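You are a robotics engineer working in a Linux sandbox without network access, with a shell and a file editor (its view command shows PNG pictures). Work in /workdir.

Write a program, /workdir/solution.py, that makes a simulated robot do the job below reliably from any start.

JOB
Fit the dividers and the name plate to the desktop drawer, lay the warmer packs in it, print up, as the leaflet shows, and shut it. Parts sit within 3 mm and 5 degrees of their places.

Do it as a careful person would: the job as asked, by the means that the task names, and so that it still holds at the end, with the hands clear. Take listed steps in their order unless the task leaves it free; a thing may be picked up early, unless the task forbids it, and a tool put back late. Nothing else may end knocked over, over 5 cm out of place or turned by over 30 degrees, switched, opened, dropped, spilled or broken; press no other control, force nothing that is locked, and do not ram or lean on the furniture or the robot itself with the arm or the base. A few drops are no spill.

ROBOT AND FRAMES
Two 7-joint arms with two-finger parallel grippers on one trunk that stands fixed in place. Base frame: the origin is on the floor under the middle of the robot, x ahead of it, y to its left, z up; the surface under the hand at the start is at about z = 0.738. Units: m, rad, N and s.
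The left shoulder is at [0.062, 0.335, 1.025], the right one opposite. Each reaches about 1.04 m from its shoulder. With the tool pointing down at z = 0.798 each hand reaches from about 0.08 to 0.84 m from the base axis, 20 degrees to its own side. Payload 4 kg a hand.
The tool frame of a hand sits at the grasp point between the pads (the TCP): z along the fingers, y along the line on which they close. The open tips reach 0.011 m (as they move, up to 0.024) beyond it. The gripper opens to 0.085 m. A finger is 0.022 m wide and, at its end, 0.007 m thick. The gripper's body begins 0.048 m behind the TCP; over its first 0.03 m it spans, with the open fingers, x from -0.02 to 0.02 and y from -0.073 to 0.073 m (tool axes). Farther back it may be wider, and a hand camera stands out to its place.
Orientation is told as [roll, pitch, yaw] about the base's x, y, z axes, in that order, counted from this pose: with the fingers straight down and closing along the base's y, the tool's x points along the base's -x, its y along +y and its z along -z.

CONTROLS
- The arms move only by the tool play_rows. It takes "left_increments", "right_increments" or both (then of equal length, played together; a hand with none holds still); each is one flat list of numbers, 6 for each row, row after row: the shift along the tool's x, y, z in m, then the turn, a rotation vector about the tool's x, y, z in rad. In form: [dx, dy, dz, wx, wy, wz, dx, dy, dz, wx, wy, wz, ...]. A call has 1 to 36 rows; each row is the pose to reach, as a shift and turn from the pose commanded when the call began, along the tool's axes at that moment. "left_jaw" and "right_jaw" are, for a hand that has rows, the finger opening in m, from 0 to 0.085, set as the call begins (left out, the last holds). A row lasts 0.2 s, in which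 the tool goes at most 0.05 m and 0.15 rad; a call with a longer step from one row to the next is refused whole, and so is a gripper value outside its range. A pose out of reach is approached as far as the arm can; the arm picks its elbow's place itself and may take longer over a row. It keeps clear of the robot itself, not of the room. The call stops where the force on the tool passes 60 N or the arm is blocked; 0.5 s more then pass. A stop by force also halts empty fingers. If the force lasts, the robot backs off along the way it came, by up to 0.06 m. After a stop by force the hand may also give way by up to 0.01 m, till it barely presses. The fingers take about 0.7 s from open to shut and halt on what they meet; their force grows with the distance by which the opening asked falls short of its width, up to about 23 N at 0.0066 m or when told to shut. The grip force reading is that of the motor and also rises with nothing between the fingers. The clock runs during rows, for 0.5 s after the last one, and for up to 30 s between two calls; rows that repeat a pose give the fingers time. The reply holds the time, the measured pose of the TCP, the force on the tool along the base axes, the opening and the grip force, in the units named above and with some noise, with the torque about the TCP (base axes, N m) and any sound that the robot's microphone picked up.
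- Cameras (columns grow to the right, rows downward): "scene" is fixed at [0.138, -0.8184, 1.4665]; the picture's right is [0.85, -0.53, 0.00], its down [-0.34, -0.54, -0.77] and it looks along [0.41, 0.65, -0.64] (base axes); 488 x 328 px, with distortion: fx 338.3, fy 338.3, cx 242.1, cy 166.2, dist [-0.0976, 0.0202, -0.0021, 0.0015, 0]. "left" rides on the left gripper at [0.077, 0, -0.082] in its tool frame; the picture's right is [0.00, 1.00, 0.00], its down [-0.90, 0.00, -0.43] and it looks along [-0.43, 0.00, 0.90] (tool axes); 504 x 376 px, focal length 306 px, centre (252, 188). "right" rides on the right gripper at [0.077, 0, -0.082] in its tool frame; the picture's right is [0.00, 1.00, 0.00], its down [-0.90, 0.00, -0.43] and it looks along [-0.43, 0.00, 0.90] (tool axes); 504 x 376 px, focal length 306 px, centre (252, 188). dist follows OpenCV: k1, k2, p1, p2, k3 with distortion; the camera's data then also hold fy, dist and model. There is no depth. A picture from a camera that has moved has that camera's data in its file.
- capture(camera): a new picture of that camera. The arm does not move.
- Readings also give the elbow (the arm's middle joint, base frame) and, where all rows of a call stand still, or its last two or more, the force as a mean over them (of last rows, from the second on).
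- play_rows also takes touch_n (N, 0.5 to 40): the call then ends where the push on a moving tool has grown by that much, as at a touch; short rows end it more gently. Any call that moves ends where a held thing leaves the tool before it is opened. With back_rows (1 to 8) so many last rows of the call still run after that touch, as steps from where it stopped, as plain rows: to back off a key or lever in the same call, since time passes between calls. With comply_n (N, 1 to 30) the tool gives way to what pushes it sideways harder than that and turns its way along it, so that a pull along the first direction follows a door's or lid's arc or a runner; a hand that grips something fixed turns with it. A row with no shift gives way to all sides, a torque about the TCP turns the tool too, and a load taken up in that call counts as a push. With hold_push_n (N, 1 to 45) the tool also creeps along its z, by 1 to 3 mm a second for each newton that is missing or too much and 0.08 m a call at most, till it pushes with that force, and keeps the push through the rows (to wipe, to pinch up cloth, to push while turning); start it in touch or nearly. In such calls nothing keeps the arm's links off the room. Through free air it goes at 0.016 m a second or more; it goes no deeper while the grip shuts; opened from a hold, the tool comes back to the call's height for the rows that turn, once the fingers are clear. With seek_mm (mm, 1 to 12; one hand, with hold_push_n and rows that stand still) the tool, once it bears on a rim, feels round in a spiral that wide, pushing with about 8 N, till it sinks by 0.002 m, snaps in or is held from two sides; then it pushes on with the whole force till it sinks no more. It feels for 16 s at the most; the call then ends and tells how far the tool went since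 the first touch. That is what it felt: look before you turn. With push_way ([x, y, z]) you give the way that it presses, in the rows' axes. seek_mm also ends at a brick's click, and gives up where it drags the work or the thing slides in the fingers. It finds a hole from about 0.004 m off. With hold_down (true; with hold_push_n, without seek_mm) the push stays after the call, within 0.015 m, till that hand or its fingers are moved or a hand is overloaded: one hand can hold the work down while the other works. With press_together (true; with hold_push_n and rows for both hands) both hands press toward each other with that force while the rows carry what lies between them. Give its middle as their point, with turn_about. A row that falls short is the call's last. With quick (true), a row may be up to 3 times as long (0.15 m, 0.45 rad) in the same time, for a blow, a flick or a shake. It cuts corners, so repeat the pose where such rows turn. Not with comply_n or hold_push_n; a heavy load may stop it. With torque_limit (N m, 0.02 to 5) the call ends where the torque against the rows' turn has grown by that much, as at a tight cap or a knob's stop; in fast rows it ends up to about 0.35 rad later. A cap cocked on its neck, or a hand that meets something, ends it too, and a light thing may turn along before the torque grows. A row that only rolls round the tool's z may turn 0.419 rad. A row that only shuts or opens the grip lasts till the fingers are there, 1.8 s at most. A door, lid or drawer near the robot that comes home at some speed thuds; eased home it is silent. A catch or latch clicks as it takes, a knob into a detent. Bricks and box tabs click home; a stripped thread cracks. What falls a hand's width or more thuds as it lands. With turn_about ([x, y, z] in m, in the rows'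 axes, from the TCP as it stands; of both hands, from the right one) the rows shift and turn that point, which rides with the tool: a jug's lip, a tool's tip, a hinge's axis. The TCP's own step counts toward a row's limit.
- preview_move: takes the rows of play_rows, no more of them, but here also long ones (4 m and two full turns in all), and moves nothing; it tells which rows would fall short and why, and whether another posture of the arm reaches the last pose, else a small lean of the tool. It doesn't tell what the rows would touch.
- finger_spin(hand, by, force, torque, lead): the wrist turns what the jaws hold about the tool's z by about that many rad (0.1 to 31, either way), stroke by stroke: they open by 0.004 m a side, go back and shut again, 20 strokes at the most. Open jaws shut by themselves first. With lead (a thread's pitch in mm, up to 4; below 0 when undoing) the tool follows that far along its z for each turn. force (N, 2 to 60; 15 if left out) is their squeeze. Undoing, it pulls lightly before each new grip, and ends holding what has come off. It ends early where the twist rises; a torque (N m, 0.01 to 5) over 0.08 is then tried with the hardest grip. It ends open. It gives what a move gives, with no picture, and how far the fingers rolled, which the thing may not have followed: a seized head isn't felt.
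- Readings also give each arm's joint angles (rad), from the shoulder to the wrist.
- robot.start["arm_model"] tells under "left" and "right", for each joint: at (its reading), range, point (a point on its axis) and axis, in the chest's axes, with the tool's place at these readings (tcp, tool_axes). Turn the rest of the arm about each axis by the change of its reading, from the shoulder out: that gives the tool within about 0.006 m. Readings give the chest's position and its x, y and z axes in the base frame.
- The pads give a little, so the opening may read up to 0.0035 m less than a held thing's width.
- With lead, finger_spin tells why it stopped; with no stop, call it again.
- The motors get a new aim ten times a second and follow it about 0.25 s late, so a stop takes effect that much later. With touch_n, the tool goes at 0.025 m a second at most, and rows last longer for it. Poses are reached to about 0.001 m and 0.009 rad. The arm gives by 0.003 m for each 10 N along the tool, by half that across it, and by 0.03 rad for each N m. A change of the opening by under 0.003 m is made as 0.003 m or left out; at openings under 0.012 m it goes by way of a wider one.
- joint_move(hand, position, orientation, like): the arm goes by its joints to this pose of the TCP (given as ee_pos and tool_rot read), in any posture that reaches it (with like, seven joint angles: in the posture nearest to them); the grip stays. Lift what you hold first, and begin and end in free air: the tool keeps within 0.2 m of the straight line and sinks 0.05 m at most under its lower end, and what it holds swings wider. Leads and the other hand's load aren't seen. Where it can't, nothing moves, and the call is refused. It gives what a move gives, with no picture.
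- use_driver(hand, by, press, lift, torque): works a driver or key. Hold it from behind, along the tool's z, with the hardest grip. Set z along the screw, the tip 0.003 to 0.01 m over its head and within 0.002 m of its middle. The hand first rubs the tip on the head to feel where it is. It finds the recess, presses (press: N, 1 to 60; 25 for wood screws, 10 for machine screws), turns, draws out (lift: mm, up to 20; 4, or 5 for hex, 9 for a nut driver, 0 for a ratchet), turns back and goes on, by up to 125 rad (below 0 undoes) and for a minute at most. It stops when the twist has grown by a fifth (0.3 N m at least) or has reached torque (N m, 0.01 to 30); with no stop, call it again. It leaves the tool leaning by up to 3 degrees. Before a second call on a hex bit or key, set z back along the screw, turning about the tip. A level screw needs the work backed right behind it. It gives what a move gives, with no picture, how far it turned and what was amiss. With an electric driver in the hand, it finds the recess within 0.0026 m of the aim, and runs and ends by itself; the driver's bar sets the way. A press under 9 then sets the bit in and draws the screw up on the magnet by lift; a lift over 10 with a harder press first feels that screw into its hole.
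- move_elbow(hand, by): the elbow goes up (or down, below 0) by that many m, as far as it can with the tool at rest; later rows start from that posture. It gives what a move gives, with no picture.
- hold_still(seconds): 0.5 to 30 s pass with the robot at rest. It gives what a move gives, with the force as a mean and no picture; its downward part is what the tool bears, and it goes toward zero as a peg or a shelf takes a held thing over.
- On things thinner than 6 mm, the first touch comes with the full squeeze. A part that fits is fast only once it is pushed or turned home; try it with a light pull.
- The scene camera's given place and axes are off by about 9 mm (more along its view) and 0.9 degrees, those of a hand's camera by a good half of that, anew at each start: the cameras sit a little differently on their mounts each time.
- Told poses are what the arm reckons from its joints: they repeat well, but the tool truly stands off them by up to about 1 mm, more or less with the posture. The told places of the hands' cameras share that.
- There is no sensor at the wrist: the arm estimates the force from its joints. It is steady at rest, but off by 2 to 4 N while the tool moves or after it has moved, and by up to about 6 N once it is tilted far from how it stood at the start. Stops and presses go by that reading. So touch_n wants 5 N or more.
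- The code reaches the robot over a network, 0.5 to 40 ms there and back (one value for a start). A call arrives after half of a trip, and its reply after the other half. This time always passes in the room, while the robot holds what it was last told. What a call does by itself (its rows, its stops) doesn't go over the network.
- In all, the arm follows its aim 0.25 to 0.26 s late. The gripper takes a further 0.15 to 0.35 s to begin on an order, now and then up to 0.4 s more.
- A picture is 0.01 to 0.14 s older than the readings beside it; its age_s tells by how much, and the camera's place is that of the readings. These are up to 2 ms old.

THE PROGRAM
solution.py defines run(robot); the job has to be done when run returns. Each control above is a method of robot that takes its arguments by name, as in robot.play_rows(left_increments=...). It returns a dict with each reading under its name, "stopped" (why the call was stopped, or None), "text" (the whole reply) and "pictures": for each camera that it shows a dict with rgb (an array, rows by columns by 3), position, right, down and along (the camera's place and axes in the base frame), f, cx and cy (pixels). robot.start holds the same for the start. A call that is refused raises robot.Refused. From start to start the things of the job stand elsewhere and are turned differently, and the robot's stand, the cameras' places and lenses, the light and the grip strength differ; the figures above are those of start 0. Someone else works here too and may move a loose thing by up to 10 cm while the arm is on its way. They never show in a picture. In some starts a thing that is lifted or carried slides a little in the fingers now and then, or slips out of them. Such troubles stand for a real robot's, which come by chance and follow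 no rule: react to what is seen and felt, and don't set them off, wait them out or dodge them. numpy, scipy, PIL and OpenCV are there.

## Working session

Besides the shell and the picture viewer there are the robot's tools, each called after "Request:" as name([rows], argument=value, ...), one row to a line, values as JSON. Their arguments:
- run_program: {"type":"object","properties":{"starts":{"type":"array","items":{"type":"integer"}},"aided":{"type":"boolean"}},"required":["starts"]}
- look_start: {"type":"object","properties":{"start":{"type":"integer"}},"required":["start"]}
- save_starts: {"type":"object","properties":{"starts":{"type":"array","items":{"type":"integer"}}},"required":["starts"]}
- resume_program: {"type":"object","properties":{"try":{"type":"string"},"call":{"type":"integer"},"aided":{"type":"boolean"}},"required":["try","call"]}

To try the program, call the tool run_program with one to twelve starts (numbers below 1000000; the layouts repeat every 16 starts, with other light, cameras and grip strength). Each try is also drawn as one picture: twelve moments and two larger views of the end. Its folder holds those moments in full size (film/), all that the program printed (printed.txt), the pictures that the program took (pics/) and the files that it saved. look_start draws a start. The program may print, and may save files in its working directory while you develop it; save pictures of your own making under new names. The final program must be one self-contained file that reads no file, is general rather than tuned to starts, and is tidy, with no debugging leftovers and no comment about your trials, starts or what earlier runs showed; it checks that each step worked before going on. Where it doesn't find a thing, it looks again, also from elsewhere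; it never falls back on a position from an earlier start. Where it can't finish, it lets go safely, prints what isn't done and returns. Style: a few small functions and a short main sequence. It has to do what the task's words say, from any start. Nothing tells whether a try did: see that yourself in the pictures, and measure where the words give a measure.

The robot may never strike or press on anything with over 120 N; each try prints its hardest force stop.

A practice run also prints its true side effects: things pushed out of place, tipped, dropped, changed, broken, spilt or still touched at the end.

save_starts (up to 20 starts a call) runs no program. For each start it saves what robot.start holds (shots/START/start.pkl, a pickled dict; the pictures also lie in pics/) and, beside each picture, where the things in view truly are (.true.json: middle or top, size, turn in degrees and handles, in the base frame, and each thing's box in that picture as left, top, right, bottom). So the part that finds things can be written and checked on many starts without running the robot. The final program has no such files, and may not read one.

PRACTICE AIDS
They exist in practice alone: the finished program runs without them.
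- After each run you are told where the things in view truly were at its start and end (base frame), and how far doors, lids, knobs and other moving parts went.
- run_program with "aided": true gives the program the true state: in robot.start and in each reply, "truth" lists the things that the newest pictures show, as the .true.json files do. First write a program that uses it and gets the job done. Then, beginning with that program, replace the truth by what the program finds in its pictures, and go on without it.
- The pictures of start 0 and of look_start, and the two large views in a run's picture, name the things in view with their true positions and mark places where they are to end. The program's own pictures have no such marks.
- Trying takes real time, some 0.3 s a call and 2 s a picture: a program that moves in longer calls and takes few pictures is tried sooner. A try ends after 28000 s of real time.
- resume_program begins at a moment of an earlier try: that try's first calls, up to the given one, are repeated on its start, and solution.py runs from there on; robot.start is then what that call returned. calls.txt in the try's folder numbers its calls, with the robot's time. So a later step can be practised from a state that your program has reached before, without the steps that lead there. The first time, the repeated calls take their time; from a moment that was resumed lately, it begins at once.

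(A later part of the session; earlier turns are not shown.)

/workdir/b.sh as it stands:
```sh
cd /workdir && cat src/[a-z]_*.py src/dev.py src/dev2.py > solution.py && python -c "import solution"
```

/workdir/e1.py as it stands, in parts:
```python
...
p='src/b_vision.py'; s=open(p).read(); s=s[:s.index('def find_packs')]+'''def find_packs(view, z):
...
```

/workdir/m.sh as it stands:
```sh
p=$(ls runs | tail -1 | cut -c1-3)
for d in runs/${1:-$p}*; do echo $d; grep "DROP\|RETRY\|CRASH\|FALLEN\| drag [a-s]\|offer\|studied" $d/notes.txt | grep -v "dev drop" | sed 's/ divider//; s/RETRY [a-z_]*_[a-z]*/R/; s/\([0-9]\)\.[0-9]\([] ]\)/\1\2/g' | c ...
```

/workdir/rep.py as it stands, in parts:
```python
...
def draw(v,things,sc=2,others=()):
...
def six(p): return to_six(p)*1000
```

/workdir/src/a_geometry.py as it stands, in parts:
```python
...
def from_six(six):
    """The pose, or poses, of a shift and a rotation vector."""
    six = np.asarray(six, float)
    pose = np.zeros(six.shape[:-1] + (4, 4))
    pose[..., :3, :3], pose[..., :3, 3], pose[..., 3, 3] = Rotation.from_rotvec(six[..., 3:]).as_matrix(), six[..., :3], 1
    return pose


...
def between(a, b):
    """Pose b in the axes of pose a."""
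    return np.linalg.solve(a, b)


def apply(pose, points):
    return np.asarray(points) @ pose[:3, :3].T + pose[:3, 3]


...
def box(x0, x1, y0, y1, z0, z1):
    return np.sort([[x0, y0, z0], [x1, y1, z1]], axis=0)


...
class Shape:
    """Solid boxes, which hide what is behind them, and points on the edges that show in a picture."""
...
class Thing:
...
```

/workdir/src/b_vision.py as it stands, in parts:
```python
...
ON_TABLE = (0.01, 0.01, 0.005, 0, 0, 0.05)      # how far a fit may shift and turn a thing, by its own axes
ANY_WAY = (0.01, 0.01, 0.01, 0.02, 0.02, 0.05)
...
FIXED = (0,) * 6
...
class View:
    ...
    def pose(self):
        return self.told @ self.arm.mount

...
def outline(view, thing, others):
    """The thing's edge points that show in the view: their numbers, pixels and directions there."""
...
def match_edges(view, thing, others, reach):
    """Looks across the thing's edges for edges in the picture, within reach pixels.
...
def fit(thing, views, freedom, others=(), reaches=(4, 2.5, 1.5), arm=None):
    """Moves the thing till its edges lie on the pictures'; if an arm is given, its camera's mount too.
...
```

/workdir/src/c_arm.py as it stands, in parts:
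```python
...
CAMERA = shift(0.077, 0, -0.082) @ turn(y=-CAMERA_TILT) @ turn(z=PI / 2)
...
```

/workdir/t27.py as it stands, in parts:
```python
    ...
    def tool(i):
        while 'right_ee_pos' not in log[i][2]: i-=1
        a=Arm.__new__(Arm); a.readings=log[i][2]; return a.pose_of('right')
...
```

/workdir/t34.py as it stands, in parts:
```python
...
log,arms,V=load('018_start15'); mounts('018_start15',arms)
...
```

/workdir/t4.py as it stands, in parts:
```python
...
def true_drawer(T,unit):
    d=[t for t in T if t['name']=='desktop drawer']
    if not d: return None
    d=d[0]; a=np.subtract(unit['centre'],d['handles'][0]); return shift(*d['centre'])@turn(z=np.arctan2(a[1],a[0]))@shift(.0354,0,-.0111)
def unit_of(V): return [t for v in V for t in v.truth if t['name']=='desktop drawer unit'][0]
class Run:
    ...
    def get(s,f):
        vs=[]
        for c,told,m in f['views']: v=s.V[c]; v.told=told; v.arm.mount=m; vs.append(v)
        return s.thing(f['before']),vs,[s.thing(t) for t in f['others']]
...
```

```bash
cd /workdir && sh b.sh; cat ev.py | head -50
```

```text
from t4 import *
import os
def seats():
    return {'long divider':[(0,0,.016,90)],'short divider':[(0,y,.016,0) for y in GUIDES_Y],'name plate':[(-.1163,-.12,.027,90)],
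     'foot warmer pack':[(.0485,y,.01,90) for y in (.1355,.045,-.045,-.1355)],'hand warmer pack':[(-.0485,y,.01,90) for y in (.1355,.045,-.045,-.1355)]}
def ev(r,verbose=False):
    log=pickle.load(open(f'runs/{r}/log.pkl','rb')); unit=None; res={}; out=[]
    for i,(n,kw,rp,st) in enumerate(log):
        tx=rp.get('text','')
        if rp.get('stopped') or 'out of reach' in tx or 'sound' in tx:
            ls=[l for l in tx.split('\n') if not re.match(r'(time|left_|right_|chest|stops so|left joints|right joints)',l)]
            m=' '.join(ls); m='touch' if 'as much as was asked' in m else 'slip'+' thud'*('thud' in m) if 'left the tool' in m else re.sub(r'hand out of reach, approached as far as the arm can: row \d+|; short by.*|row \d+','',m)[:100]
            m='%s: %s'%('>'.join(st.split('>')[-4:-1]),m)
            if not(out and out[-1].endswith(m)) and not('press_home' in m and 'touch' in m): out.append('   %d %s'%(i,m))
        T=rp.get('truth') or []
        if n!='capture': continue
        for t in T:
            if t['name']=='desktop drawer unit': unit=t
        d=[t for t in T if t['name']=='desktop drawer']
        if d and unit:
            d=d[0]; a=np.subtract(unit['centre'],d['handles'][0]); D=shift(*d['centre'])@turn(z=np.arctan2(a[1],a[0]))@shift(.0354,0,-.0111)
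            for t in T:
                for s in seats().get(t['name'],[]):
                    e=apply(np.linalg.inv(D),t['centre'])-s[:3]
                    if np.linalg.norm(e[:2])<0.02: res[t['name'],s]=(e*1000,(t['yaw']-np.degrees(heading(D))-s[3]+90)%180-90,t['tilt'],d['now'])
    worst=max(res.items(),key=lambda kv:np.linalg.norm(kv[1][0])) if res else None
    print(r,'calls',len(log),'placed',len(res),*(['worst',worst[0][0],worst[1][0].round(1),'yaw %.0f tilt %d open %.4f'%(max(abs(v[1]) for v in res.values()),max(v[2] for v in res.values()),max(v[3] for v in res.values()))] if res else []))
    if verbose:
        for k,v in res.items(): print(k,v)
    print(*out[:12],sep='\n',end='\n' if out else '')
    for l in open(f'runs/{r}/notes.txt'):
        if 'CRASH' in l or 'RETRY' in l: print('   ',l.strip()[:200])
    p=open(f'runs/{r}/printed.txt').read().strip()
    if p: print('    P:',p[:100])
if __name__=='__main__':
    pre=sys.argv[1] if len(sys.argv)>1 else sorted(os.listdir('runs'))[-1][:3]
    for r in sorted(os.listdir('runs'),key=lambda r:(r[:3],int(r.split('start')[-1]))):
        if r.startswith(pre): ev(r,len(sys.argv)>2)
```

Request:
run_program(starts=[44,45,46], aided=true)

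```text
start 44: the program ran to its end; ended at 1111 s after 663 calls; force stops 0; side effects: none; picture: runs/034_start44/film.png
truly, at the start (base frame, m): long divider middle [0.592, 0.322, 0.771], turned 3.0 degrees; short divider middle [0.51, 0.354, 0.771], turned 3.0 degrees; short divider middle [0.509, 0.389, 0.771], turned 3.0 degrees; short divider middle [0.507, 0.424, 0.771], turned 3.0 degrees; name plate middle [0.658, 0.415, 0.773], turned -87.0 degrees; foot warmer pack middle [0.469, -0.245, 0.765], turned -87.0 degrees; foot warmer pack middle [0.562, -0.333, 0.765], turned -88.0 degrees; foot warmer pack middle [0.654, -0.332, 0.765], turned 93.0 degrees; foot warmer pack middle [0.745, -0.244, 0.765], turned -86.0 degrees; hand warmer pack middle [0.47, -0.333, 0.765], turned -94.0 degrees; hand warmer pack middle [0.561, -0.245, 0.765], turned 88.0 degrees; hand warmer pack middle [0.653, -0.244, 0.765], turned -93.0 degrees; hand warmer pack middle [0.746, -0.332, 0.765], turned -92.0 degrees; desktop drawer middle [0.537, 0.043, 0.777], slid to 0.1782 (shut 0.0, open 0.2); desktop drawer unit middle [0.756, 0.048, 0.785], turned -89.0 degrees; divider tray middle [0.589, 0.382, 0.758], turned -87.0 degrees
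truly, at the end (base frame, m): long divider middle [0.552, 0.043, 0.782], turned -89.0 degrees; short divider middle [0.55, 0.134, 0.782], turned 1.0 degrees; short divider middle [0.552, 0.044, 0.782], turned 1.0 degrees; short divider middle [0.554, -0.046, 0.782], turned 1.0 degrees; name plate middle [0.658, 0.415, 0.773], turned -87.0 degrees; foot warmer pack middle [0.602, -0.092, 0.776], turned -89.0 degrees; foot warmer pack middle [0.601, -0.001, 0.776], turned -90.0 degrees; foot warmer pack middle [0.601, 0.089, 0.776], turned 90.0 degrees; foot warmer pack middle [0.597, 0.178, 0.776], turned -88.0 degrees; hand warmer pack middle [0.47, -0.333, 0.765], turned -94.0 degrees; hand warmer pack middle [0.561, -0.245, 0.765], turned 88.0 degrees; hand warmer pack middle [0.504, 0.179, 0.776], turned -90.0 degrees; desktop drawer middle [0.516, 0.043, 0.777], slid to 0.1986 (shut 0.0, open 0.2); divider tray middle [0.589, 0.38, 0.758], turned -87.0 degrees; desktop drawer unit middle [0.756, 0.048, 0.785], turned -89.0 degrees
truly, parts that move: desktop drawer slides from 0 (shut) to 200 (open) mm: 178.2 at the start, 176.8 to 200 on the way, 198.6 at the end
Stopped: a hand warmer pack does not lie in its place. Not done: lay a hand warmer pack, lay a hand warmer pack, lay a hand warmer pack, lay a hand warmer pack, press the dividers home, fit the name plate, shut the drawer.

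start 45: the program ran to its end; ended at 932 s after 577 calls; force stops 0; side effects: none; picture: runs/034_start45/film.png
truly, at the start (base frame, m): long divider middle [0.636, 0.312, 0.772], turned 8.0 degrees; short divider middle [0.552, 0.336, 0.772], turned 8.0 degrees; short divider middle [0.548, 0.37, 0.772], turned 8.0 degrees; short divider middle [0.543, 0.405, 0.772], turned 8.0 degrees; name plate middle [0.694, 0.41, 0.774], turned -82.0 degrees; foot warmer pack middle [0.454, -0.263, 0.766], turned -88.0 degrees; foot warmer pack middle [0.544, -0.352, 0.766], turned -89.0 degrees; foot warmer pack middle [0.636, -0.354, 0.766], turned 92.0 degrees; foot warmer pack middle [0.73, -0.268, 0.766], turned -87.0 degrees; hand warmer pack middle [0.452, -0.351, 0.766], turned -95.0 degrees; hand warmer pack middle [0.546, -0.264, 0.766], turned 87.0 degrees; hand warmer pack middle [0.638, -0.266, 0.766], turned -94.0 degrees; hand warmer pack middle [0.728, -0.356, 0.766], turned -93.0 degrees; warmer tray middle [0.591, -0.309, 0.755], turned -91.0 degrees; desktop drawer middle [0.52, 0.01, 0.777], slid to 0.1896 (shut 0.0, open 0.2)
truly, at the end (base frame, m): long divider middle [0.744, 0.006, 0.783], turned -91.0 degrees; short divider middle [0.746, 0.096, 0.783], turned -1.0 degrees; short divider middle [0.745, 0.007, 0.783], turned -1.0 degrees; short divider middle [0.743, -0.083, 0.783], turned -1.0 degrees; name plate middle [0.626, -0.112, 0.794], turned -91.0 degrees; foot warmer pack middle [0.793, -0.128, 0.777], turned -90.0 degrees; foot warmer pack middle [0.793, -0.038, 0.777], turned -90.0 degrees; foot warmer pack middle [0.794, 0.052, 0.777], turned 90.0 degrees; hand warmer pack middle [0.695, -0.128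, 0.777], turned -91.0 degrees; hand warmer pack middle [0.696, -0.037, 0.777], turned 89.0 degrees; hand warmer pack middle [0.697, 0.052, 0.777], turned -91.0 degrees; divider tray middle [0.628, 0.372, 0.759], turned -82.0 degrees; warmer tray middle [0.591, -0.309, 0.755], turned -91.0 degrees
truly, parts that move: desktop drawer slides from 0 (shut) to 200 (open) mm: 189.6 at the start, -0 to 200 on the way, 0 at the end

start 46: the program ran to its end; ended at 738 s after 439 calls; force stops 0; side effects: none; picture: runs/034_start46/film.png
truly, at the start (base frame, m): long divider middle [0.565, 0.299, 0.766], turned -1.0 degrees; short divider middle [0.486, 0.337, 0.766], turned -1.0 degrees; short divider middle [0.487, 0.372, 0.766], turned -1.0 degrees; short divider middle [0.487, 0.407, 0.766], turned -1.0 degrees; name plate middle [0.637, 0.388, 0.768], turned -91.0 degrees; foot warmer pack middle [0.491, -0.3, 0.76], turned -81.0 degrees; foot warmer pack middle [0.592, -0.378, 0.76], turned -82.0 degrees; foot warmer pack middle [0.683, -0.368, 0.76], turned 99.0 degrees; foot warmer pack middle [0.766, -0.271, 0.76], turned -80.0 degrees; hand warmer pack middle [0.5, -0.387, 0.76], turned -88.0 degrees; hand warmer pack middle [0.583, -0.29, 0.76], turned 94.0 degrees; hand warmer pack middle [0.674, -0.281, 0.76], turned -87.0 degrees; hand warmer pack middle [0.775, -0.359, 0.76], turned -86.0 degrees; warmer tray middle [0.633, -0.329, 0.749], turned -84.0 degrees; desktop drawer middle [0.521, 0.004, 0.771], slid to 0.1762 (shut 0.0, open 0.2); desktop drawer unit middle [0.736, 0.035, 0.78], turned -82.0 degrees
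truly, at the end (base frame, m): name plate middle [0.632, -0.101, 0.788], turned 98.0 degrees; divider tray middle [0.566, 0.36, 0.753], turned -92.0 degrees; warmer tray middle [0.633, -0.329, 0.749], turned -84.0 degrees
truly, parts that move: desktop drawer slides from 0 (shut) to 200 (open) mm: 176.2 at the start, -0 to 200 on the way, -0 at the end
```

```bash
cd /workdir && sh m.sh; python ev.py
```

```text
runs/034_start44
83 R the long does not sit in its place
101 FALLEN long 0.8678 [-0 0 15 -8 -4 1568]
246 R the drawer does not go all the way
277 R the foot warmer pack does not go into its cell
297 studied 0.9951 [98 -377 0 -8 33 24]
367 R a foot warmer pack does not lie in its place
377 studied 0.9853 [46 -135 11 47 -36 -10]
399 R a foot warmer pack does not lie in its place
409 studied 0.9167 [46 -136 10 37 -10 -11]
456 R a hand warmer pack does not lie in its place
466 studied 1 [-50 135 8 8 -16 -8]
488 R a hand warmer pack does not lie in its place
498 studied 1 [-50 134 9 20 -14 -10]
498 drag hand warmer pack [-50 134 9 20 -14 -10] [-48 135 9 20 -14 0]
507 R a hand warmer pack does not lie in its place
517 studied 0.9951 [-50 135 9 20 -8 -2]
539 R a hand warmer pack does not lie in its place
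549 studied 0.9902 [-50 135 9 8 -11 -6]
572 R a hand warmer pack does not lie in its place
582 studied 1 [-49 134 9 4 -22 -9]
582 drag hand warmer pack [-49 134 9 4 -22 -9] [-48 135 9 4 -22 0]
591 R a hand warmer pack does not lie in its place
616 studied 1 [-49 134 9 6 0 -8]
638 R a hand warmer pack does not lie in its place
648 studied 1 [-50 133 9 2 -36 -15]
648 drag hand warmer pack [-50 133 9 2 -36 -15] [-48 135 9 3 -36 0]
657 R a hand warmer pack does not lie in its place
034_start44 calls 664 placed 9 worst hand warmer pack [3.9 0.7 0.1] yaw 1 tilt 0 open 0.1986
runs/034_start45
208 R a foot warmer pack does not lie in its place
218 studied 1 [48 136 9 -13 -5 8]
240 R a foot warmer pack does not lie in its place
250 studied 1 [48 136 9 -22 -0 1]
272 R a foot warmer pack does not lie in its place
282 studied 1 [49 136 9 -12 -8 6]
304 R a foot warmer pack does not lie in its place
314 studied 1 [48 136 9 -5 -10 2]
034_start45 calls 578 placed 13 worst foot warmer pack [3.  2.3 1.1] yaw 1 tilt 0 open 0.0000
runs/034_start46
034_start46 calls 440 placed 13 worst foot warmer pack [ 2.3 -0.8  1.1] yaw 0 tilt 0 open -0.0000
034_start44 calls 664 placed 9 worst hand warmer pack [3.9 0.7 0.1] yaw 1 tilt 0 open 0.1986
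   276 lay_pack>carry_pack>slide: touch
   282 let_go>let_go>slide: touch
   500 lay_pack>drag_clear>slide: touch
    83 RETRY fit_part the long divider does not sit in its place
    246 RETRY lay_pack the drawer does not go all the way
    277 RETRY lay_pack the foot warmer pack does not go into its cell
    367 RETRY lay_pack a foot warmer pack does not lie in its place
    399 RETRY lay_pack a foot warmer pack does not lie in its place
    456 RETRY lay_pack a hand warmer pack does not lie in its place
    488 RETRY lay_pack a hand warmer pack does not lie in its place
    507 RETRY lay_pack a hand warmer pack does not lie in its place
    539 RETRY lay_pack a hand warmer pack does not lie in its place
    572 RETRY lay_pack a hand warmer pack does not lie in its place
    591 RETRY lay_pack a hand warmer pack does not lie in its place
    638 RETRY lay_pack a hand warmer pack does not lie in its place
    657 RETRY lay_pack a hand warmer pack does not lie in its place
    P: Stopped: a hand warmer pack does not lie in its place. Not done: lay a hand warmer pack, lay a hand 
034_start45 calls 578 placed 13 worst foot warmer pack [3.  2.3 1.1] yaw 1 tilt 0 open 0.0000
    208 RETRY lay_pack a foot warmer pack does not lie in its place
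    240 RETRY lay_pack a foot warmer pack does not lie in its place
    272 RETRY lay_pack a foot warmer pack does not lie in its place
    304 RETRY lay_pack a foot warmer pack does not lie in its place
034_start46 calls 440 placed 13 worst foot warmer pack [ 2.3 -0.8  1.1] yaw 0 tilt 0 open -0.0000
```

```bash
cd /workdir && cut -c1-150 runs/034_start44/notes.txt | awk '$1<=102' ; echo ...;  cut -c1-150 runs/034_start44/notes.txt | awk '$1>=205 && $1<=280'
```

```text
6 drawer 0.8906 [570.8 48.4 759.9 0.0 0.0 24.0]
14 calibrated right 0.8096 [-0.7 -3.1 -3.6 -2.9 5.6 21.5] [572.9 45.5 763.2 0.0 0.0 2.5] 0.1785
24 calibrated left 0.777 [5.3 -0.9 -3.6 1.9 -7.0 -9.0] [572.4 43.5 769.1 0.0 0.0 23.3] 0.1784
32 calibrated left 0.7708 [5.6 -0.8 -3.5 2.3 -7.7 -9.6] [572.6 43.6 768.8 0.0 0.0 24.6] 0.1784
34 tray 0.8458 [588.3 381.2 753.9 0.0 0.0 49.2]
40 slide -0.02147 -0.02161 2.719
41 slide -0.02207 -0.02161 3.009
42 slide -0.02357 -0.02161 2.694
43 slide -0.02357 -0.02161 5.443
44 slide -0.02367 -0.02161 7.654
50 measure drawer right (0.481 0.478) [2.0 0.1 -0.2 0.0 0.0 -1.6] [2.8 -0.8 0.1 0.0 0.0 -7.4]
50 opening 0.2
59 part 0.9874
62 part 0.8372
62 located long divider [-0.0 0.3 0.1 0.0 0.0 -0.3] (-0 0 0) 0.018
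64 part 0.7963
64 located long divider [-0.0 -0.0 0.0 0.0 0.0 0.3] (-0 0 0) 0.018
67 grip 0.0041 (39.2) (-0.4 0.8 -0.9) [-0.0 0.3 -0.2 -4.0 -0.0 0.6]
74 measure drawer left (0.746 0.702) [1.3 1.2 -0.3 0.0 0.0 1.5] [1.3 1.2 -0.3 0.0 0.0 1.6]
75 side 0.7685 [2.1 -1.8 1.2 1.1 -4.4 -18.7]
75 in hand 0.8966 [2.0 -1.1 -7.1 12.3 8.1 4.4]
78 entered 0.9106 [-0.2 -0.3 -0.2 0.0 -1.7 -0.0] [-0.4 0.2 0.5 3.3 1.1 -2.5] (0.2 0 -1.9)
79 down [-0.6 -0.1 -0.9 5.3 1.1 -2.5] (0.5 -0.2 -0.5)
83 measure drawer left (0.739 0.693) [0.2 -0.0 -0.1 0.0 0.0 0.1] [0.2 -0.0 -0.1 0.0 0.0 0.1]
83 SEATED long divider 0.908 [-0.4 -0.9 -2.8 13.0 4.9 -1.4]
83 RETRY fit_part the long divider does not sit in its place
89 measure drawer left (0.845 0.795) [-0.6 -0.4 -0.3 0.0 0.0 1.5] [-0.6 -0.4 -0.3 0.0 0.0 1.4]
89 opening 0.2
95 change 1.579
101 way up (2.15 2.15)
101 FALLEN long divider 0.8678 [-0.2 0.4 15.8 -8.3 -4.0 1568.1]
...
206 measure drawer right (0.497 0.465) [1.4 0.3 0.3 0.0 0.0 -6.2] [1.9 0.1 0.5 0.0 0.0 -8.5]
206 opening 0.1989
208 packs foot warmer pack 5 9
211 pack share 1
211 located foot warmer pack [-1.8 2.0 3.4 0.1 -0.1 2.7] (0.01 -0.2 0) 0.07
213 pack share 1
213 located foot warmer pack [-0.2 0.1 -0.1 0.0 0.0 -1.3] (0.01 -0.2 0) 0.07
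216 grip 0.0559 (41.6) (-1.2 -1.5 3) [0.1 -0.2 -0.6 -1.4 1.0 2.1]
222 pack in hand 1 [-0.4 2.4 -2.0 -22.6 46.9 -1.3]
224 pack down [-0.1 -0.6 -0.6 -0.7 -5.9 -5.3] (0.2 2.1 1.7)
225 open 0.0577 (0.1 3.2 1)
231 measure drawer right (0.505 0.418) [1.5 -0.2 0.4 0.0 0.0 -7.7] [1.5 2.3 0.4 0.0 0.0 -3.9]
231 opening 0.1966
231 LAID foot warmer pack 1 [-1.6 -1.6 -0.0 0.0 0.0 0.2]
236 slide -0.001397 -0.003377 2.195
237 slide -0.002797 -0.003377 3.689
238 slide -0.002797 -0.003377 5.814
239 slide -0.002898 -0.003377 8.12
245 measure drawer right (0.532 0.489) [1.6 -0.3 -1.4 0.0 0.0 -12.4] [3.2 -0.7 -0.1 0.0 0.0 -2.2]
245 opening 0.1981
246 RETRY lay_pack the drawer does not go all the way
251 slide -0.001037 -0.001864 0.2998
252 slide -0.001337 -0.001864 3.2
253 slide -0.001337 -0.001864 6.401
259 measure drawer right (0.548 0.542) [1.5 0.1 -0.5 0.0 0.0 -2.2] [1.7 1.4 -1.9 0.0 0.0 -1.3]
259 opening 0.1983
262 packs foot warmer pack 4 8
265 pack share 1
265 located foot warmer pack [0.4 -1.7 3.7 0.9 -0.1 -4.0] (-0 0.05 0) 0.07
267 pack share 1
267 located foot warmer pack [-0.0 -0.4 0.2 0.0 -0.0 -1.7] (-0 0 0) 0.07
270 grip 0.0559 (41.7) (-0.3 0.5 1) [0.0 0.4 -0.2 -2.0 -0.0 0.3]
275 pack in hand 1 [0.5 -2.6 -1.2 16.1 -32.6 -1.6]
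277 pack down [0.7 -0.6 -17.8 -4.0 -1.5 0.2] (-1.4 0.3 2.2)
277 RETRY lay_pack the foot warmer pack does not go into its cell
```

```bash
cd /workdir && cat t4.py | head -40; grep -h calibrated runs/0[23]*/notes.txt | awk '$4<1' | awk '{print $3,$4}' | sort -k2 -n | head -12 | xargs; python - <<'E'
from t4 import *
R=Run('034_start44'); ims=[]
F=[f for f in R.fits if f['by']=='calibrate' and f['kind']=='fit']
for f in F: print(f['at'],f['share'],six(f['views'][0][2]),six(f['after']))
t,vs,o=R.get(F[1]); t.pose=F[1]['after']
ims=[draw(v,[t],1.5,o) for v in vs[1:]]
cv2.imwrite('my/d1.png',np.vstack([np.hstack(ims[i:i+2]) for i in range(0,4,2)]))
E
```

```text
from rep import *
import re,sys
def mounts(run,arms):
    for l in open(f'runs/{run}/notes.txt'):
        m=re.search(r'calibrated (\w+) \S+ \[(.*?)\] \[(.*?)\]',l)
        if m: arms[m[1]].mount=from_six(np.array(m[2].split(),float)/1000); D=from_six(np.array(m[3].split(),float)/1000)
    return D
if __name__=='__main__':
  for r in ('012_start11','012_start9','012_start3'):
    log,arms,V=load(r); D=mounts(r,arms)
    T=[t for t in V[6].truth if 'pack' in t['name']]
    for v in V[6:]:
        t0=time.time(); P=find_packs(v,D[2,3]+0.009); s=''
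        for p in P:
            t=min(T,key=lambda t:np.linalg.norm(t['centre']-p.pose[:3,3]))
            s+=' | %s %5.1f %5.1f %5.1f %4.0f'%('' if t['name']==p.name else 'BAD',*(p.pose[:3,3]-t['centre'])*1000,np.degrees(wrap(heading(p.pose)-np.radians(t['yaw']+90))))
        print(v.call,'%.1f'%(time.time()-t0),len(P),s)
def true_drawer(T,unit):
    d=[t for t in T if t['name']=='desktop drawer']
    if not d: return None
    d=d[0]; a=np.subtract(unit['centre'],d['handles'][0]); return shift(*d['centre'])@turn(z=np.arctan2(a[1],a[0]))@shift(.0354,0,-.0111)
def unit_of(V): return [t for v in V for t in v.truth if t['name']=='desktop drawer unit'][0]
class Run:
    def __init__(s,r):
        s.name=r; s.log,s.arms,V=load(r); s.V={v.call:v for v in V}; s.fits=pickle.load(open(f'runs/{r}/fits.pkl','rb'))
    def thing(s,t): return Thing(t[0],globals()[t[1]],t[2].copy())
    def get(s,f):
        vs=[]
        for c,told,m in f['views']: v=s.V[c]; v.told=told; v.arm.mount=m; vs.append(v)
        return s.thing(f['before']),vs,[s.thing(t) for t in f['others']]
    def sel(s,by,lo=0,hi=9999): return [f for f in s.fits if f['by']==by and lo<=f['at']<=hi]
    def show(s,f,sc=1.5,crop=None,pose=None):
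        t,vs,o=s.get(f); t.pose=f['after'] if pose is None else pose; out=[]
        for v in vs:
            im=draw(v,[t],sc,o)
            if crop:
                c=(v.project(t.pose[:3,3])*sc).astype(int); h,w=im.shape[:2]; x=int(np.clip(c[0]-crop[0]//2,0,w-crop[0])); y=int(np.clip(c[1]-crop[1]//2,0,h-crop[1]))
                im=im[y:y+crop[1],x:x+crop[0]].copy(); cv2.putText(im,f'{s.name[9:]} {v.call}',(5,36),0,0.55,(0,255,255),1)
            out.append(im)
        return out
left 0.6999 right 0.7173 right 0.7549 right 0.7606 right 0.7623 left 0.7688 left 0.7708 left 0.7716 right 0.7744 right 0.7746 right 0.7759 right 0.7764
14 0.8159982371088585 [-0.69 -3.15 -3.64 -2.86  5.6  21.65] [572.9   45.48 763.17   0.     0.     2.42]
14 0.8095945659095733 [-0.7  -3.15 -3.64 -2.89  5.6  21.51] [572.88  45.49 763.18   0.     0.     2.52]
24 0.7742036227357901 [ 5.23 -0.8  -3.75  2.04 -6.77 -8.65] [572.35  43.51 769.14   0.     0.    22.8 ]
24 0.7770372614359286 [ 5.3  -0.88 -3.63  1.89 -7.   -9.05] [572.41  43.55 769.07   0.     0.    23.3 ]
32 0.7702986279257465 [ 5.57 -0.85 -3.49  2.29 -7.74 -9.61] [572.58  43.62 768.85   0.     0.    24.61]
32 0.7707694789482175 [ 5.57 -0.85 -3.49  2.29 -7.74 -9.61] [572.57  43.62 768.85   0.     0.    24.61]
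```

View /workdir/my/d1.png

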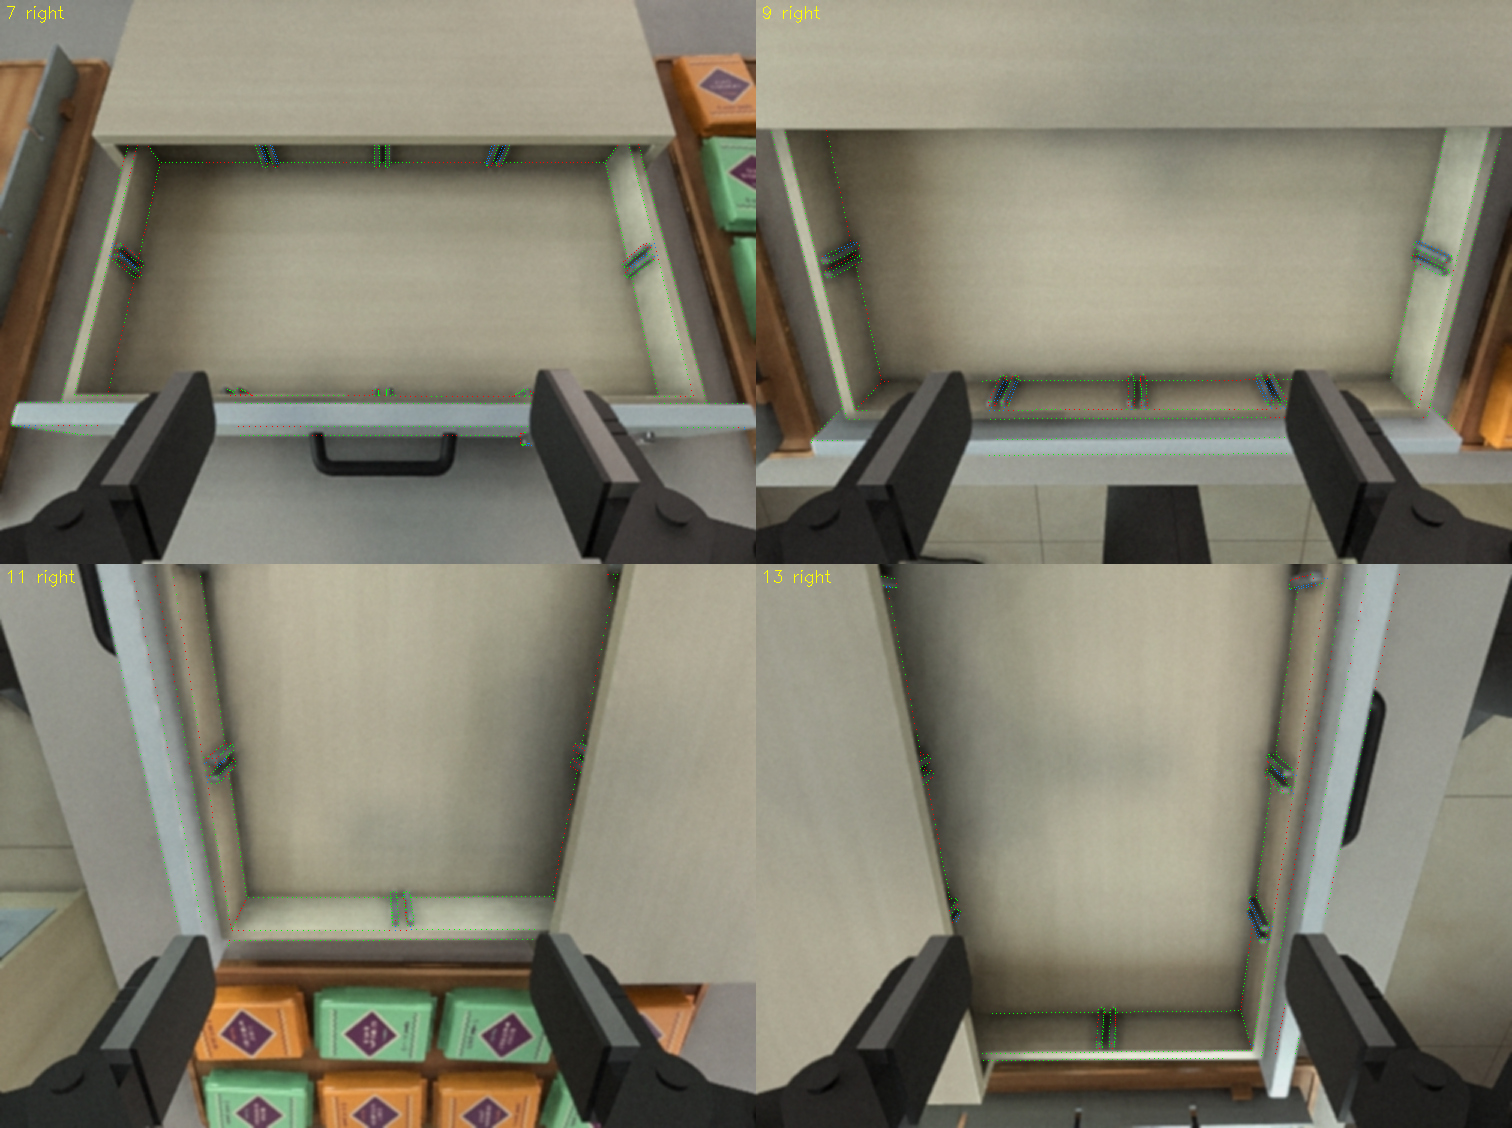

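```bash
cd /workdir && cat > t64.py <<'E'
from t4 import *
import os
R=Run('034_start44'); U=unit_of(R.V.values())
F=[f for f in R.fits if f['by']=='calibrate' and f['kind']=='fit']
D=true_drawer(R.V[7].truth,U); print('true',six(D),[t for t in R.V[7].truth if 'drawer' in t['name']])
for f in (F[1],F[5]):
    t,vs,o=R.get(f)
    for v in vs:
        r=R.log[v.call][2]; p=r['pictures'][v.arm.side]; t.pose=f['after']; s0=fit(t,[v],FIXED,o,[1.5]); s=fit(t,[v],ANY_WAY,o)
        print(v.call,p['f'],p['cx'],p['cy'],p['age_s'],'slant %.2f'%np.arccos(-v.told[2,2]),'%.2f %.2f'%(s0,s),six(between(f['after'],t.pose)).round(1),six(between(v.tool[v.arm.side]@CAMERA,v.told)).round(1))
    for m0 in (np.eye(4),):
        arm=vs[0].arm; t.pose=D.copy(); arm.mount=between(vs[1].told,D@np.linalg.inv(f['after'])@vs[1].pose)
        print('fixed',fit(t,vs,FIXED,o,(4,3,3,2,2,1.5),arm),six(arm.mount))
        for _ in range(3): print('free',fit(t,vs,ON_TABLE,o,(3,3,2,2,1.5),arm),six(arm.mount),six(t.pose))
E
python t64.py
```

```text
true [572.39  43.67 765.9    0.     0.    18.87] [{'name': 'desktop drawer', 'centre': [0.537, 0.043, 0.777], 'handles': [[0.438, 0.042, 0.785]], 'moves': 'slides', 'axis': [-1.0, -0.02, 0.0], 'now': 0.1782, 'shut_open': [0.0, 0.2]}, {'name': 'desktop drawer unit', 'centre': [0.756, 0.048, 0.785], 'size': [0.4, 0.215, 0.072], 'yaw': -89.0, 'tilt': 0, 'foot_top_z': [0.749, 0.821]}]
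5 306.5 252.0 188.0 0.03 slant 0.00 0.86 0.88 [ 0.2  0.7  0.2 -7.3 -0.1  0.2] [-0.2 -0.1  0.1 -3.2 -0.7 -0.1]
7 306.5 252.0 188.0 0.041 slant 0.40 0.79 0.83 [-0.1 -0.6 -0.5  2.5  4.7  0.4] [-0.3  0.2  0.3 -2.6  0.7  0.8]
9 306.5 252.0 188.0 0.018 slant 0.35 0.84 0.88 [-0.1  0.8  0.  -7.1  2.4  2.6] [-0.3  0.1  0.4 -3.2  0.3  0.7]
11 306.5 252.0 188.0 0.044 slant 0.45 0.77 0.81 [ 0.7  1.1  3.4 10.7 -9.9  0.8] [-0.5 -0.   0.3 -2.7 -0.7 -0.2]
13 306.5 252.0 188.0 0.043 slant 0.44 0.75 0.74 [  1.2  -0.8   2.6 -12.3  11.4   6.9] [-0.3  0.1  0.2 -2.1 -0.4  2.2]
fixed 0.6523070194620599 [ 0.16 -4.21 -6.05 -6.13  8.47  5.93]
free 0.8101507751114886 [-0.68 -3.15 -3.65 -2.91  5.56 21.38] [572.88  45.49 763.18   0.     0.     2.64]
free 0.8107878530473561 [-0.7  -3.14 -3.64 -2.89  5.61 21.51] [572.88  45.49 763.18   0.     0.     2.52]
free 0.8116772823779194 [-0.69 -3.15 -3.65 -2.89  5.59 21.49] [572.88  45.49 763.18   0.     0.     2.54]
17 306.5 252.0 188.0 0.037 slant 0.39 0.80 0.82 [-0.   0.6  0.3 -5.7 -4.4  2.1] [-1.  -0.7  0.1 -2.7  0.5  0.6]
19 306.5 252.0 188.0 0.013 slant 0.35 0.80 0.81 [-0.3 -0.  -0.  -1.5  1.5 -1.2] [-0.8 -0.2  0.1 -2.7 -0.6  1.2]
21 306.5 252.0 188.0 0.039 slant 0.45 0.76 0.81 [ 0.4  0.5  1.   1.7  6.  -3.8] [-1.2 -0.3 -0.1 -1.4 -0.1  0.7]
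23 306.5 252.0 188.0 0.045 slant 0.45 0.74 0.70 [  1.4  -0.4   4.3 -24.2  -3.7   5.8] [-0.9 -0.4  0.1 -3.7 -0.2  1.7]
25 306.5 252.0 188.0 0.041 slant 0.40 0.76 0.78 [ 0.1  0.3  0.  -1.7 -4.9  2.4] [-0.9 -0.2  0.  -2.2  0.1  0.6]
27 306.5 252.0 188.0 0.025 slant 0.35 0.81 0.83 [ 0.  -0.1 -0.1 -0.9  0.5  0. ] [-0.9 -0.3  0.2 -2.7 -0.5  0.6]
29 306.5 252.0 188.0 0.031 slant 0.45 0.67 0.72 [ 0.2  0.3 -0.6 -3.9  7.9 -0.6] [-0.8 -0.6  0.3 -2.9 -0.7  0.6]
31 306.5 252.0 188.0 0.02 slant 0.45 0.76 0.83 [ 0.2  0.4  0.4 -6.2 -2.4  1.3] [-1.  -0.2  0.1 -1.4 -0.3  0. ]
fixed 0.6828746177370031 [ 4.61 -1.85 -0.46  1.86 -5.9  -5.09]
free 0.7707694789482175 [ 5.56 -0.85 -3.48  2.28 -7.73 -9.59] [572.58  43.62 768.84   0.     0.    24.6 ]
free 0.770608162606872 [ 5.57 -0.84 -3.49  2.3  -7.75 -9.62] [572.57  43.62 768.85   0.     0.    24.62]
free 0.770608162606872 [ 5.57 -0.85 -3.49  2.3  -7.75 -9.62] [572.58  43.62 768.85   0.     0.    24.62]
```

```bash
cd /workdir && cat > t65.py <<'E'
from t4 import *
import os
from multiprocessing import Pool
def cal(R):
    F=[f for f in R.fits if f['by']=='calibrate' and f['kind']=='fit']; d={}
    for f in F: d[R.V[f['views'][0][0]].arm.side]=f
    return d
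def ba(t,vs,o,free,M):
    arm=vs[0].arm; m0=arm.mount.copy(); P0=t.pose.copy(); n=16+6*len(vs)
    sc=np.r_[[.006]*3,[.02]*3,[.01]*3,.02,.02,.05,.02,5,5,.05,np.tile([.001]*3+[.002]*3,len(vs))]; on=np.zeros(n); on[[0,1,2,3,4,5,6,7,8,11]]=1; on[free]=1
    def res(u):
        p=u*sc*on; out=[]
        for i,(v,m) in enumerate(zip(vs,M)):
            s=apply(between(v.told@from_six(p[16+6*i:22+6*i])@m0@from_six(p[:6]),P0@from_six(p[6:12])),m[0]); q=s[:,:2]/s[:,2:]
            px=q*(1+p[15]*(q**2).sum(1,keepdims=True))*v.focal*(1+p[12])+v.centre+p[13:15]
            out.append(((px-m[1])*m[2]).sum(1)*m[3])
        return np.r_[np.concatenate(out),0.3*u]
    r=least_squares(res,np.zeros(n),loss='cauchy',f_scale=.4); p=r.x*sc*on
    return r.cost,m0@from_six(p[:6]),P0@from_six(p[6:12]),p[12:16],p[16:].reshape(-1,6)
if __name__=='__main__':
  for r in sys.argv[1:]:
    R=Run(r); D=true_drawer(R.V[7].truth,unit_of(R.V.values()))
    for side,f in cal(R).items():
        t,vs,o=R.get(f); t.pose=f['after']; M=[match_edges(v,t,o,1.5) for v in vs]
        for name,free in (('none',[]),('tilt',[9,10]),('f',[12]),('c',[13,14]),('k',[15]),('fck',[12,13,14,15]),('views',list(range(16,16+6*len(vs))))):
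            c,m,P,k,pv=ba(t,vs,o,free,M); print(r[4:],side,'%-5s %.1f'%(name,c),six(m).round(1),six(between(D,P)).round(1),(k*[1000,1,1,1000]).round(1))
        print((pv*1000).round(1))
E
OMP_NUM_THREADS=1 python t65.py 034_start44
```

```text
start44 right none  249.7 [-0.8 -3.2 -3.6 -2.9  5.8 21.8] [  0.6   1.8  -2.8   0.    0.  -16.7] [0. 0. 0. 0.]
start44 right tilt  244.5 [-0.8 -3.6 -3.4 -3.8  5.8 22.1] [  0.6   1.8  -3.    0.1   3.6 -17.1] [0. 0. 0. 0.]
start44 right f     249.6 [-0.8 -3.1 -3.4 -2.8  5.7 22. ] [  0.6   1.8  -2.8   0.    0.  -16.8] [-0.8  0.   0.   0. ]
start44 right c     247.0 [-0.9 -3.3 -3.6 -0.4  4.5 21.9] [  0.5   1.8  -2.8   0.    0.  -16.7] [ 0.  -0.6 -1.   0. ]
start44 right k     249.0 [-0.8 -3.2 -3.9 -2.9  5.8 21.9] [  0.5   1.8  -2.7   0.    0.  -16.8] [0.  0.  0.  2.5]
start44 right fck   246.3 [-0.9 -3.3 -4.  -0.3  4.8 21.9] [  0.5   1.8  -2.7   0.    0.  -16.8] [ 0.1 -0.5 -1.   2.6]
start44 right views 203.7 [ 1.8 -2.2 -5.4 -1.3  1.3  8.7] [ 0.   1.3 -1.   0.   0.  -3.3] [-0.  0.  0. -0.]
[[ 1.4 -0.2  0.2 -0.9 -1.2  0.1]
 [-1.   0.1 -0.5  2.8  0.3  0.2]
 [-0.   0.8  0.3  0.8  1.1  0.9]
 [ 0.4 -0.2 -0.1 -4.2 -1.4  0.1]
 [-0.4 -0.2 -0.1  0.   0.8 -2.4]]
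start44 left none  340.0 [ 5.7 -0.9 -3.5  2.3 -8.  -9.8] [ 0.2 -0.1  3.   0.   0.   6. ] [0. 0. 0. 0.]
start44 left tilt  316.3 [ 5.2 -0.8 -3.6  2.4 -6.3 -9.3] [ 0.2  0.2  3.1 -4.4 -2.2  6.3] [0. 0. 0. 0.]
start44 left f     320.5 [  5.8  -1.1  -5.9   1.5  -8.1 -10.4] [ 0.1 -0.1  2.9  0.   0.   6.7] [9. 0. 0. 0.]
start44 left c     332.0 [ 4.9 -1.1 -3.6  3.1 -9.7 -9.1] [ 0.2 -0.1  3.   0.   0.   5.7] [ 0.  -1.6 -0.6  0. ]
start44 left k     339.4 [ 5.6 -0.9 -3.3  2.2 -7.8 -9.9] [ 0.2 -0.1  2.9  0.   0.   6. ] [ 0.   0.   0.  -1.9]
start44 left fck   312.0 [  5.4  -1.3  -5.6   2.5 -10.  -10.2] [ 0.1 -0.1  2.9  0.   0.   6.9] [ 8.9 -1.2 -0.6 -1.6]
start44 left views 271.9 [ 4.6 -1.8 -2.2  0.7 -8.2 -5.7] [0.8 1.  1.5 0.  0.  2.6] [ 0.  0. -0. -0.]
[[ 0.9 -0.5  0.5 -2.9 -1.3  2.5]
 [ 0.3  0.1 -0.2  3.  -1.4 -2.5]
 [-0.2 -1.   0.6 -0.   5.8 -1.7]
 [-0.1  0.6 -0.4 -0.6 -0.3 -1. ]
 [-0.5  0.3  0.2 -1.   2.3  1.5]
 [ 0.1  0.1 -0.2  2.4 -1.4 -1.3]
 [-0.3  0.1 -0.4  3.7  6.9  1.1]
 [-0.1 -0.1 -0.1 -4.4  0.3  1.4]]
```

```bash
cd /workdir && cat > t66.py <<'E'
from t65 import *
PADS=Shape([box(-.011,.011,s*.0425,s*.0495,-.0265,.011) for s in(1,-1)],step=.001)
if __name__=='__main__':
  ims=[]
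  for r in ('034_start46','034_start44'):
    R=Run(r); f=cal(R)['right']; t,vs,o=R.get(f); v=vs[3]; v.hands=[]
    im=cv2.resize(np.clip(255*(v.rgb[:,:,::-1]/170)**.7,0,255).astype(np.uint8),None,fx=5,fy=5,interpolation=cv2.INTER_CUBIC)
    for u in outline(v,Thing('p',PADS,v.tool['right']),[])[1]: cv2.circle(im,(int((u[0]+.5)*5),int((u[1]+.5)*5)),1,(0,255,255),-1)
    ims.append(np.hstack([im[1180:1780,100:800],im[1180:1780,1720:2420]]))
  cv2.imwrite('my/d1.png',np.vstack(ims))
E
OMP_NUM_THREADS=1 python t66.py
```

```text
(no output)
```

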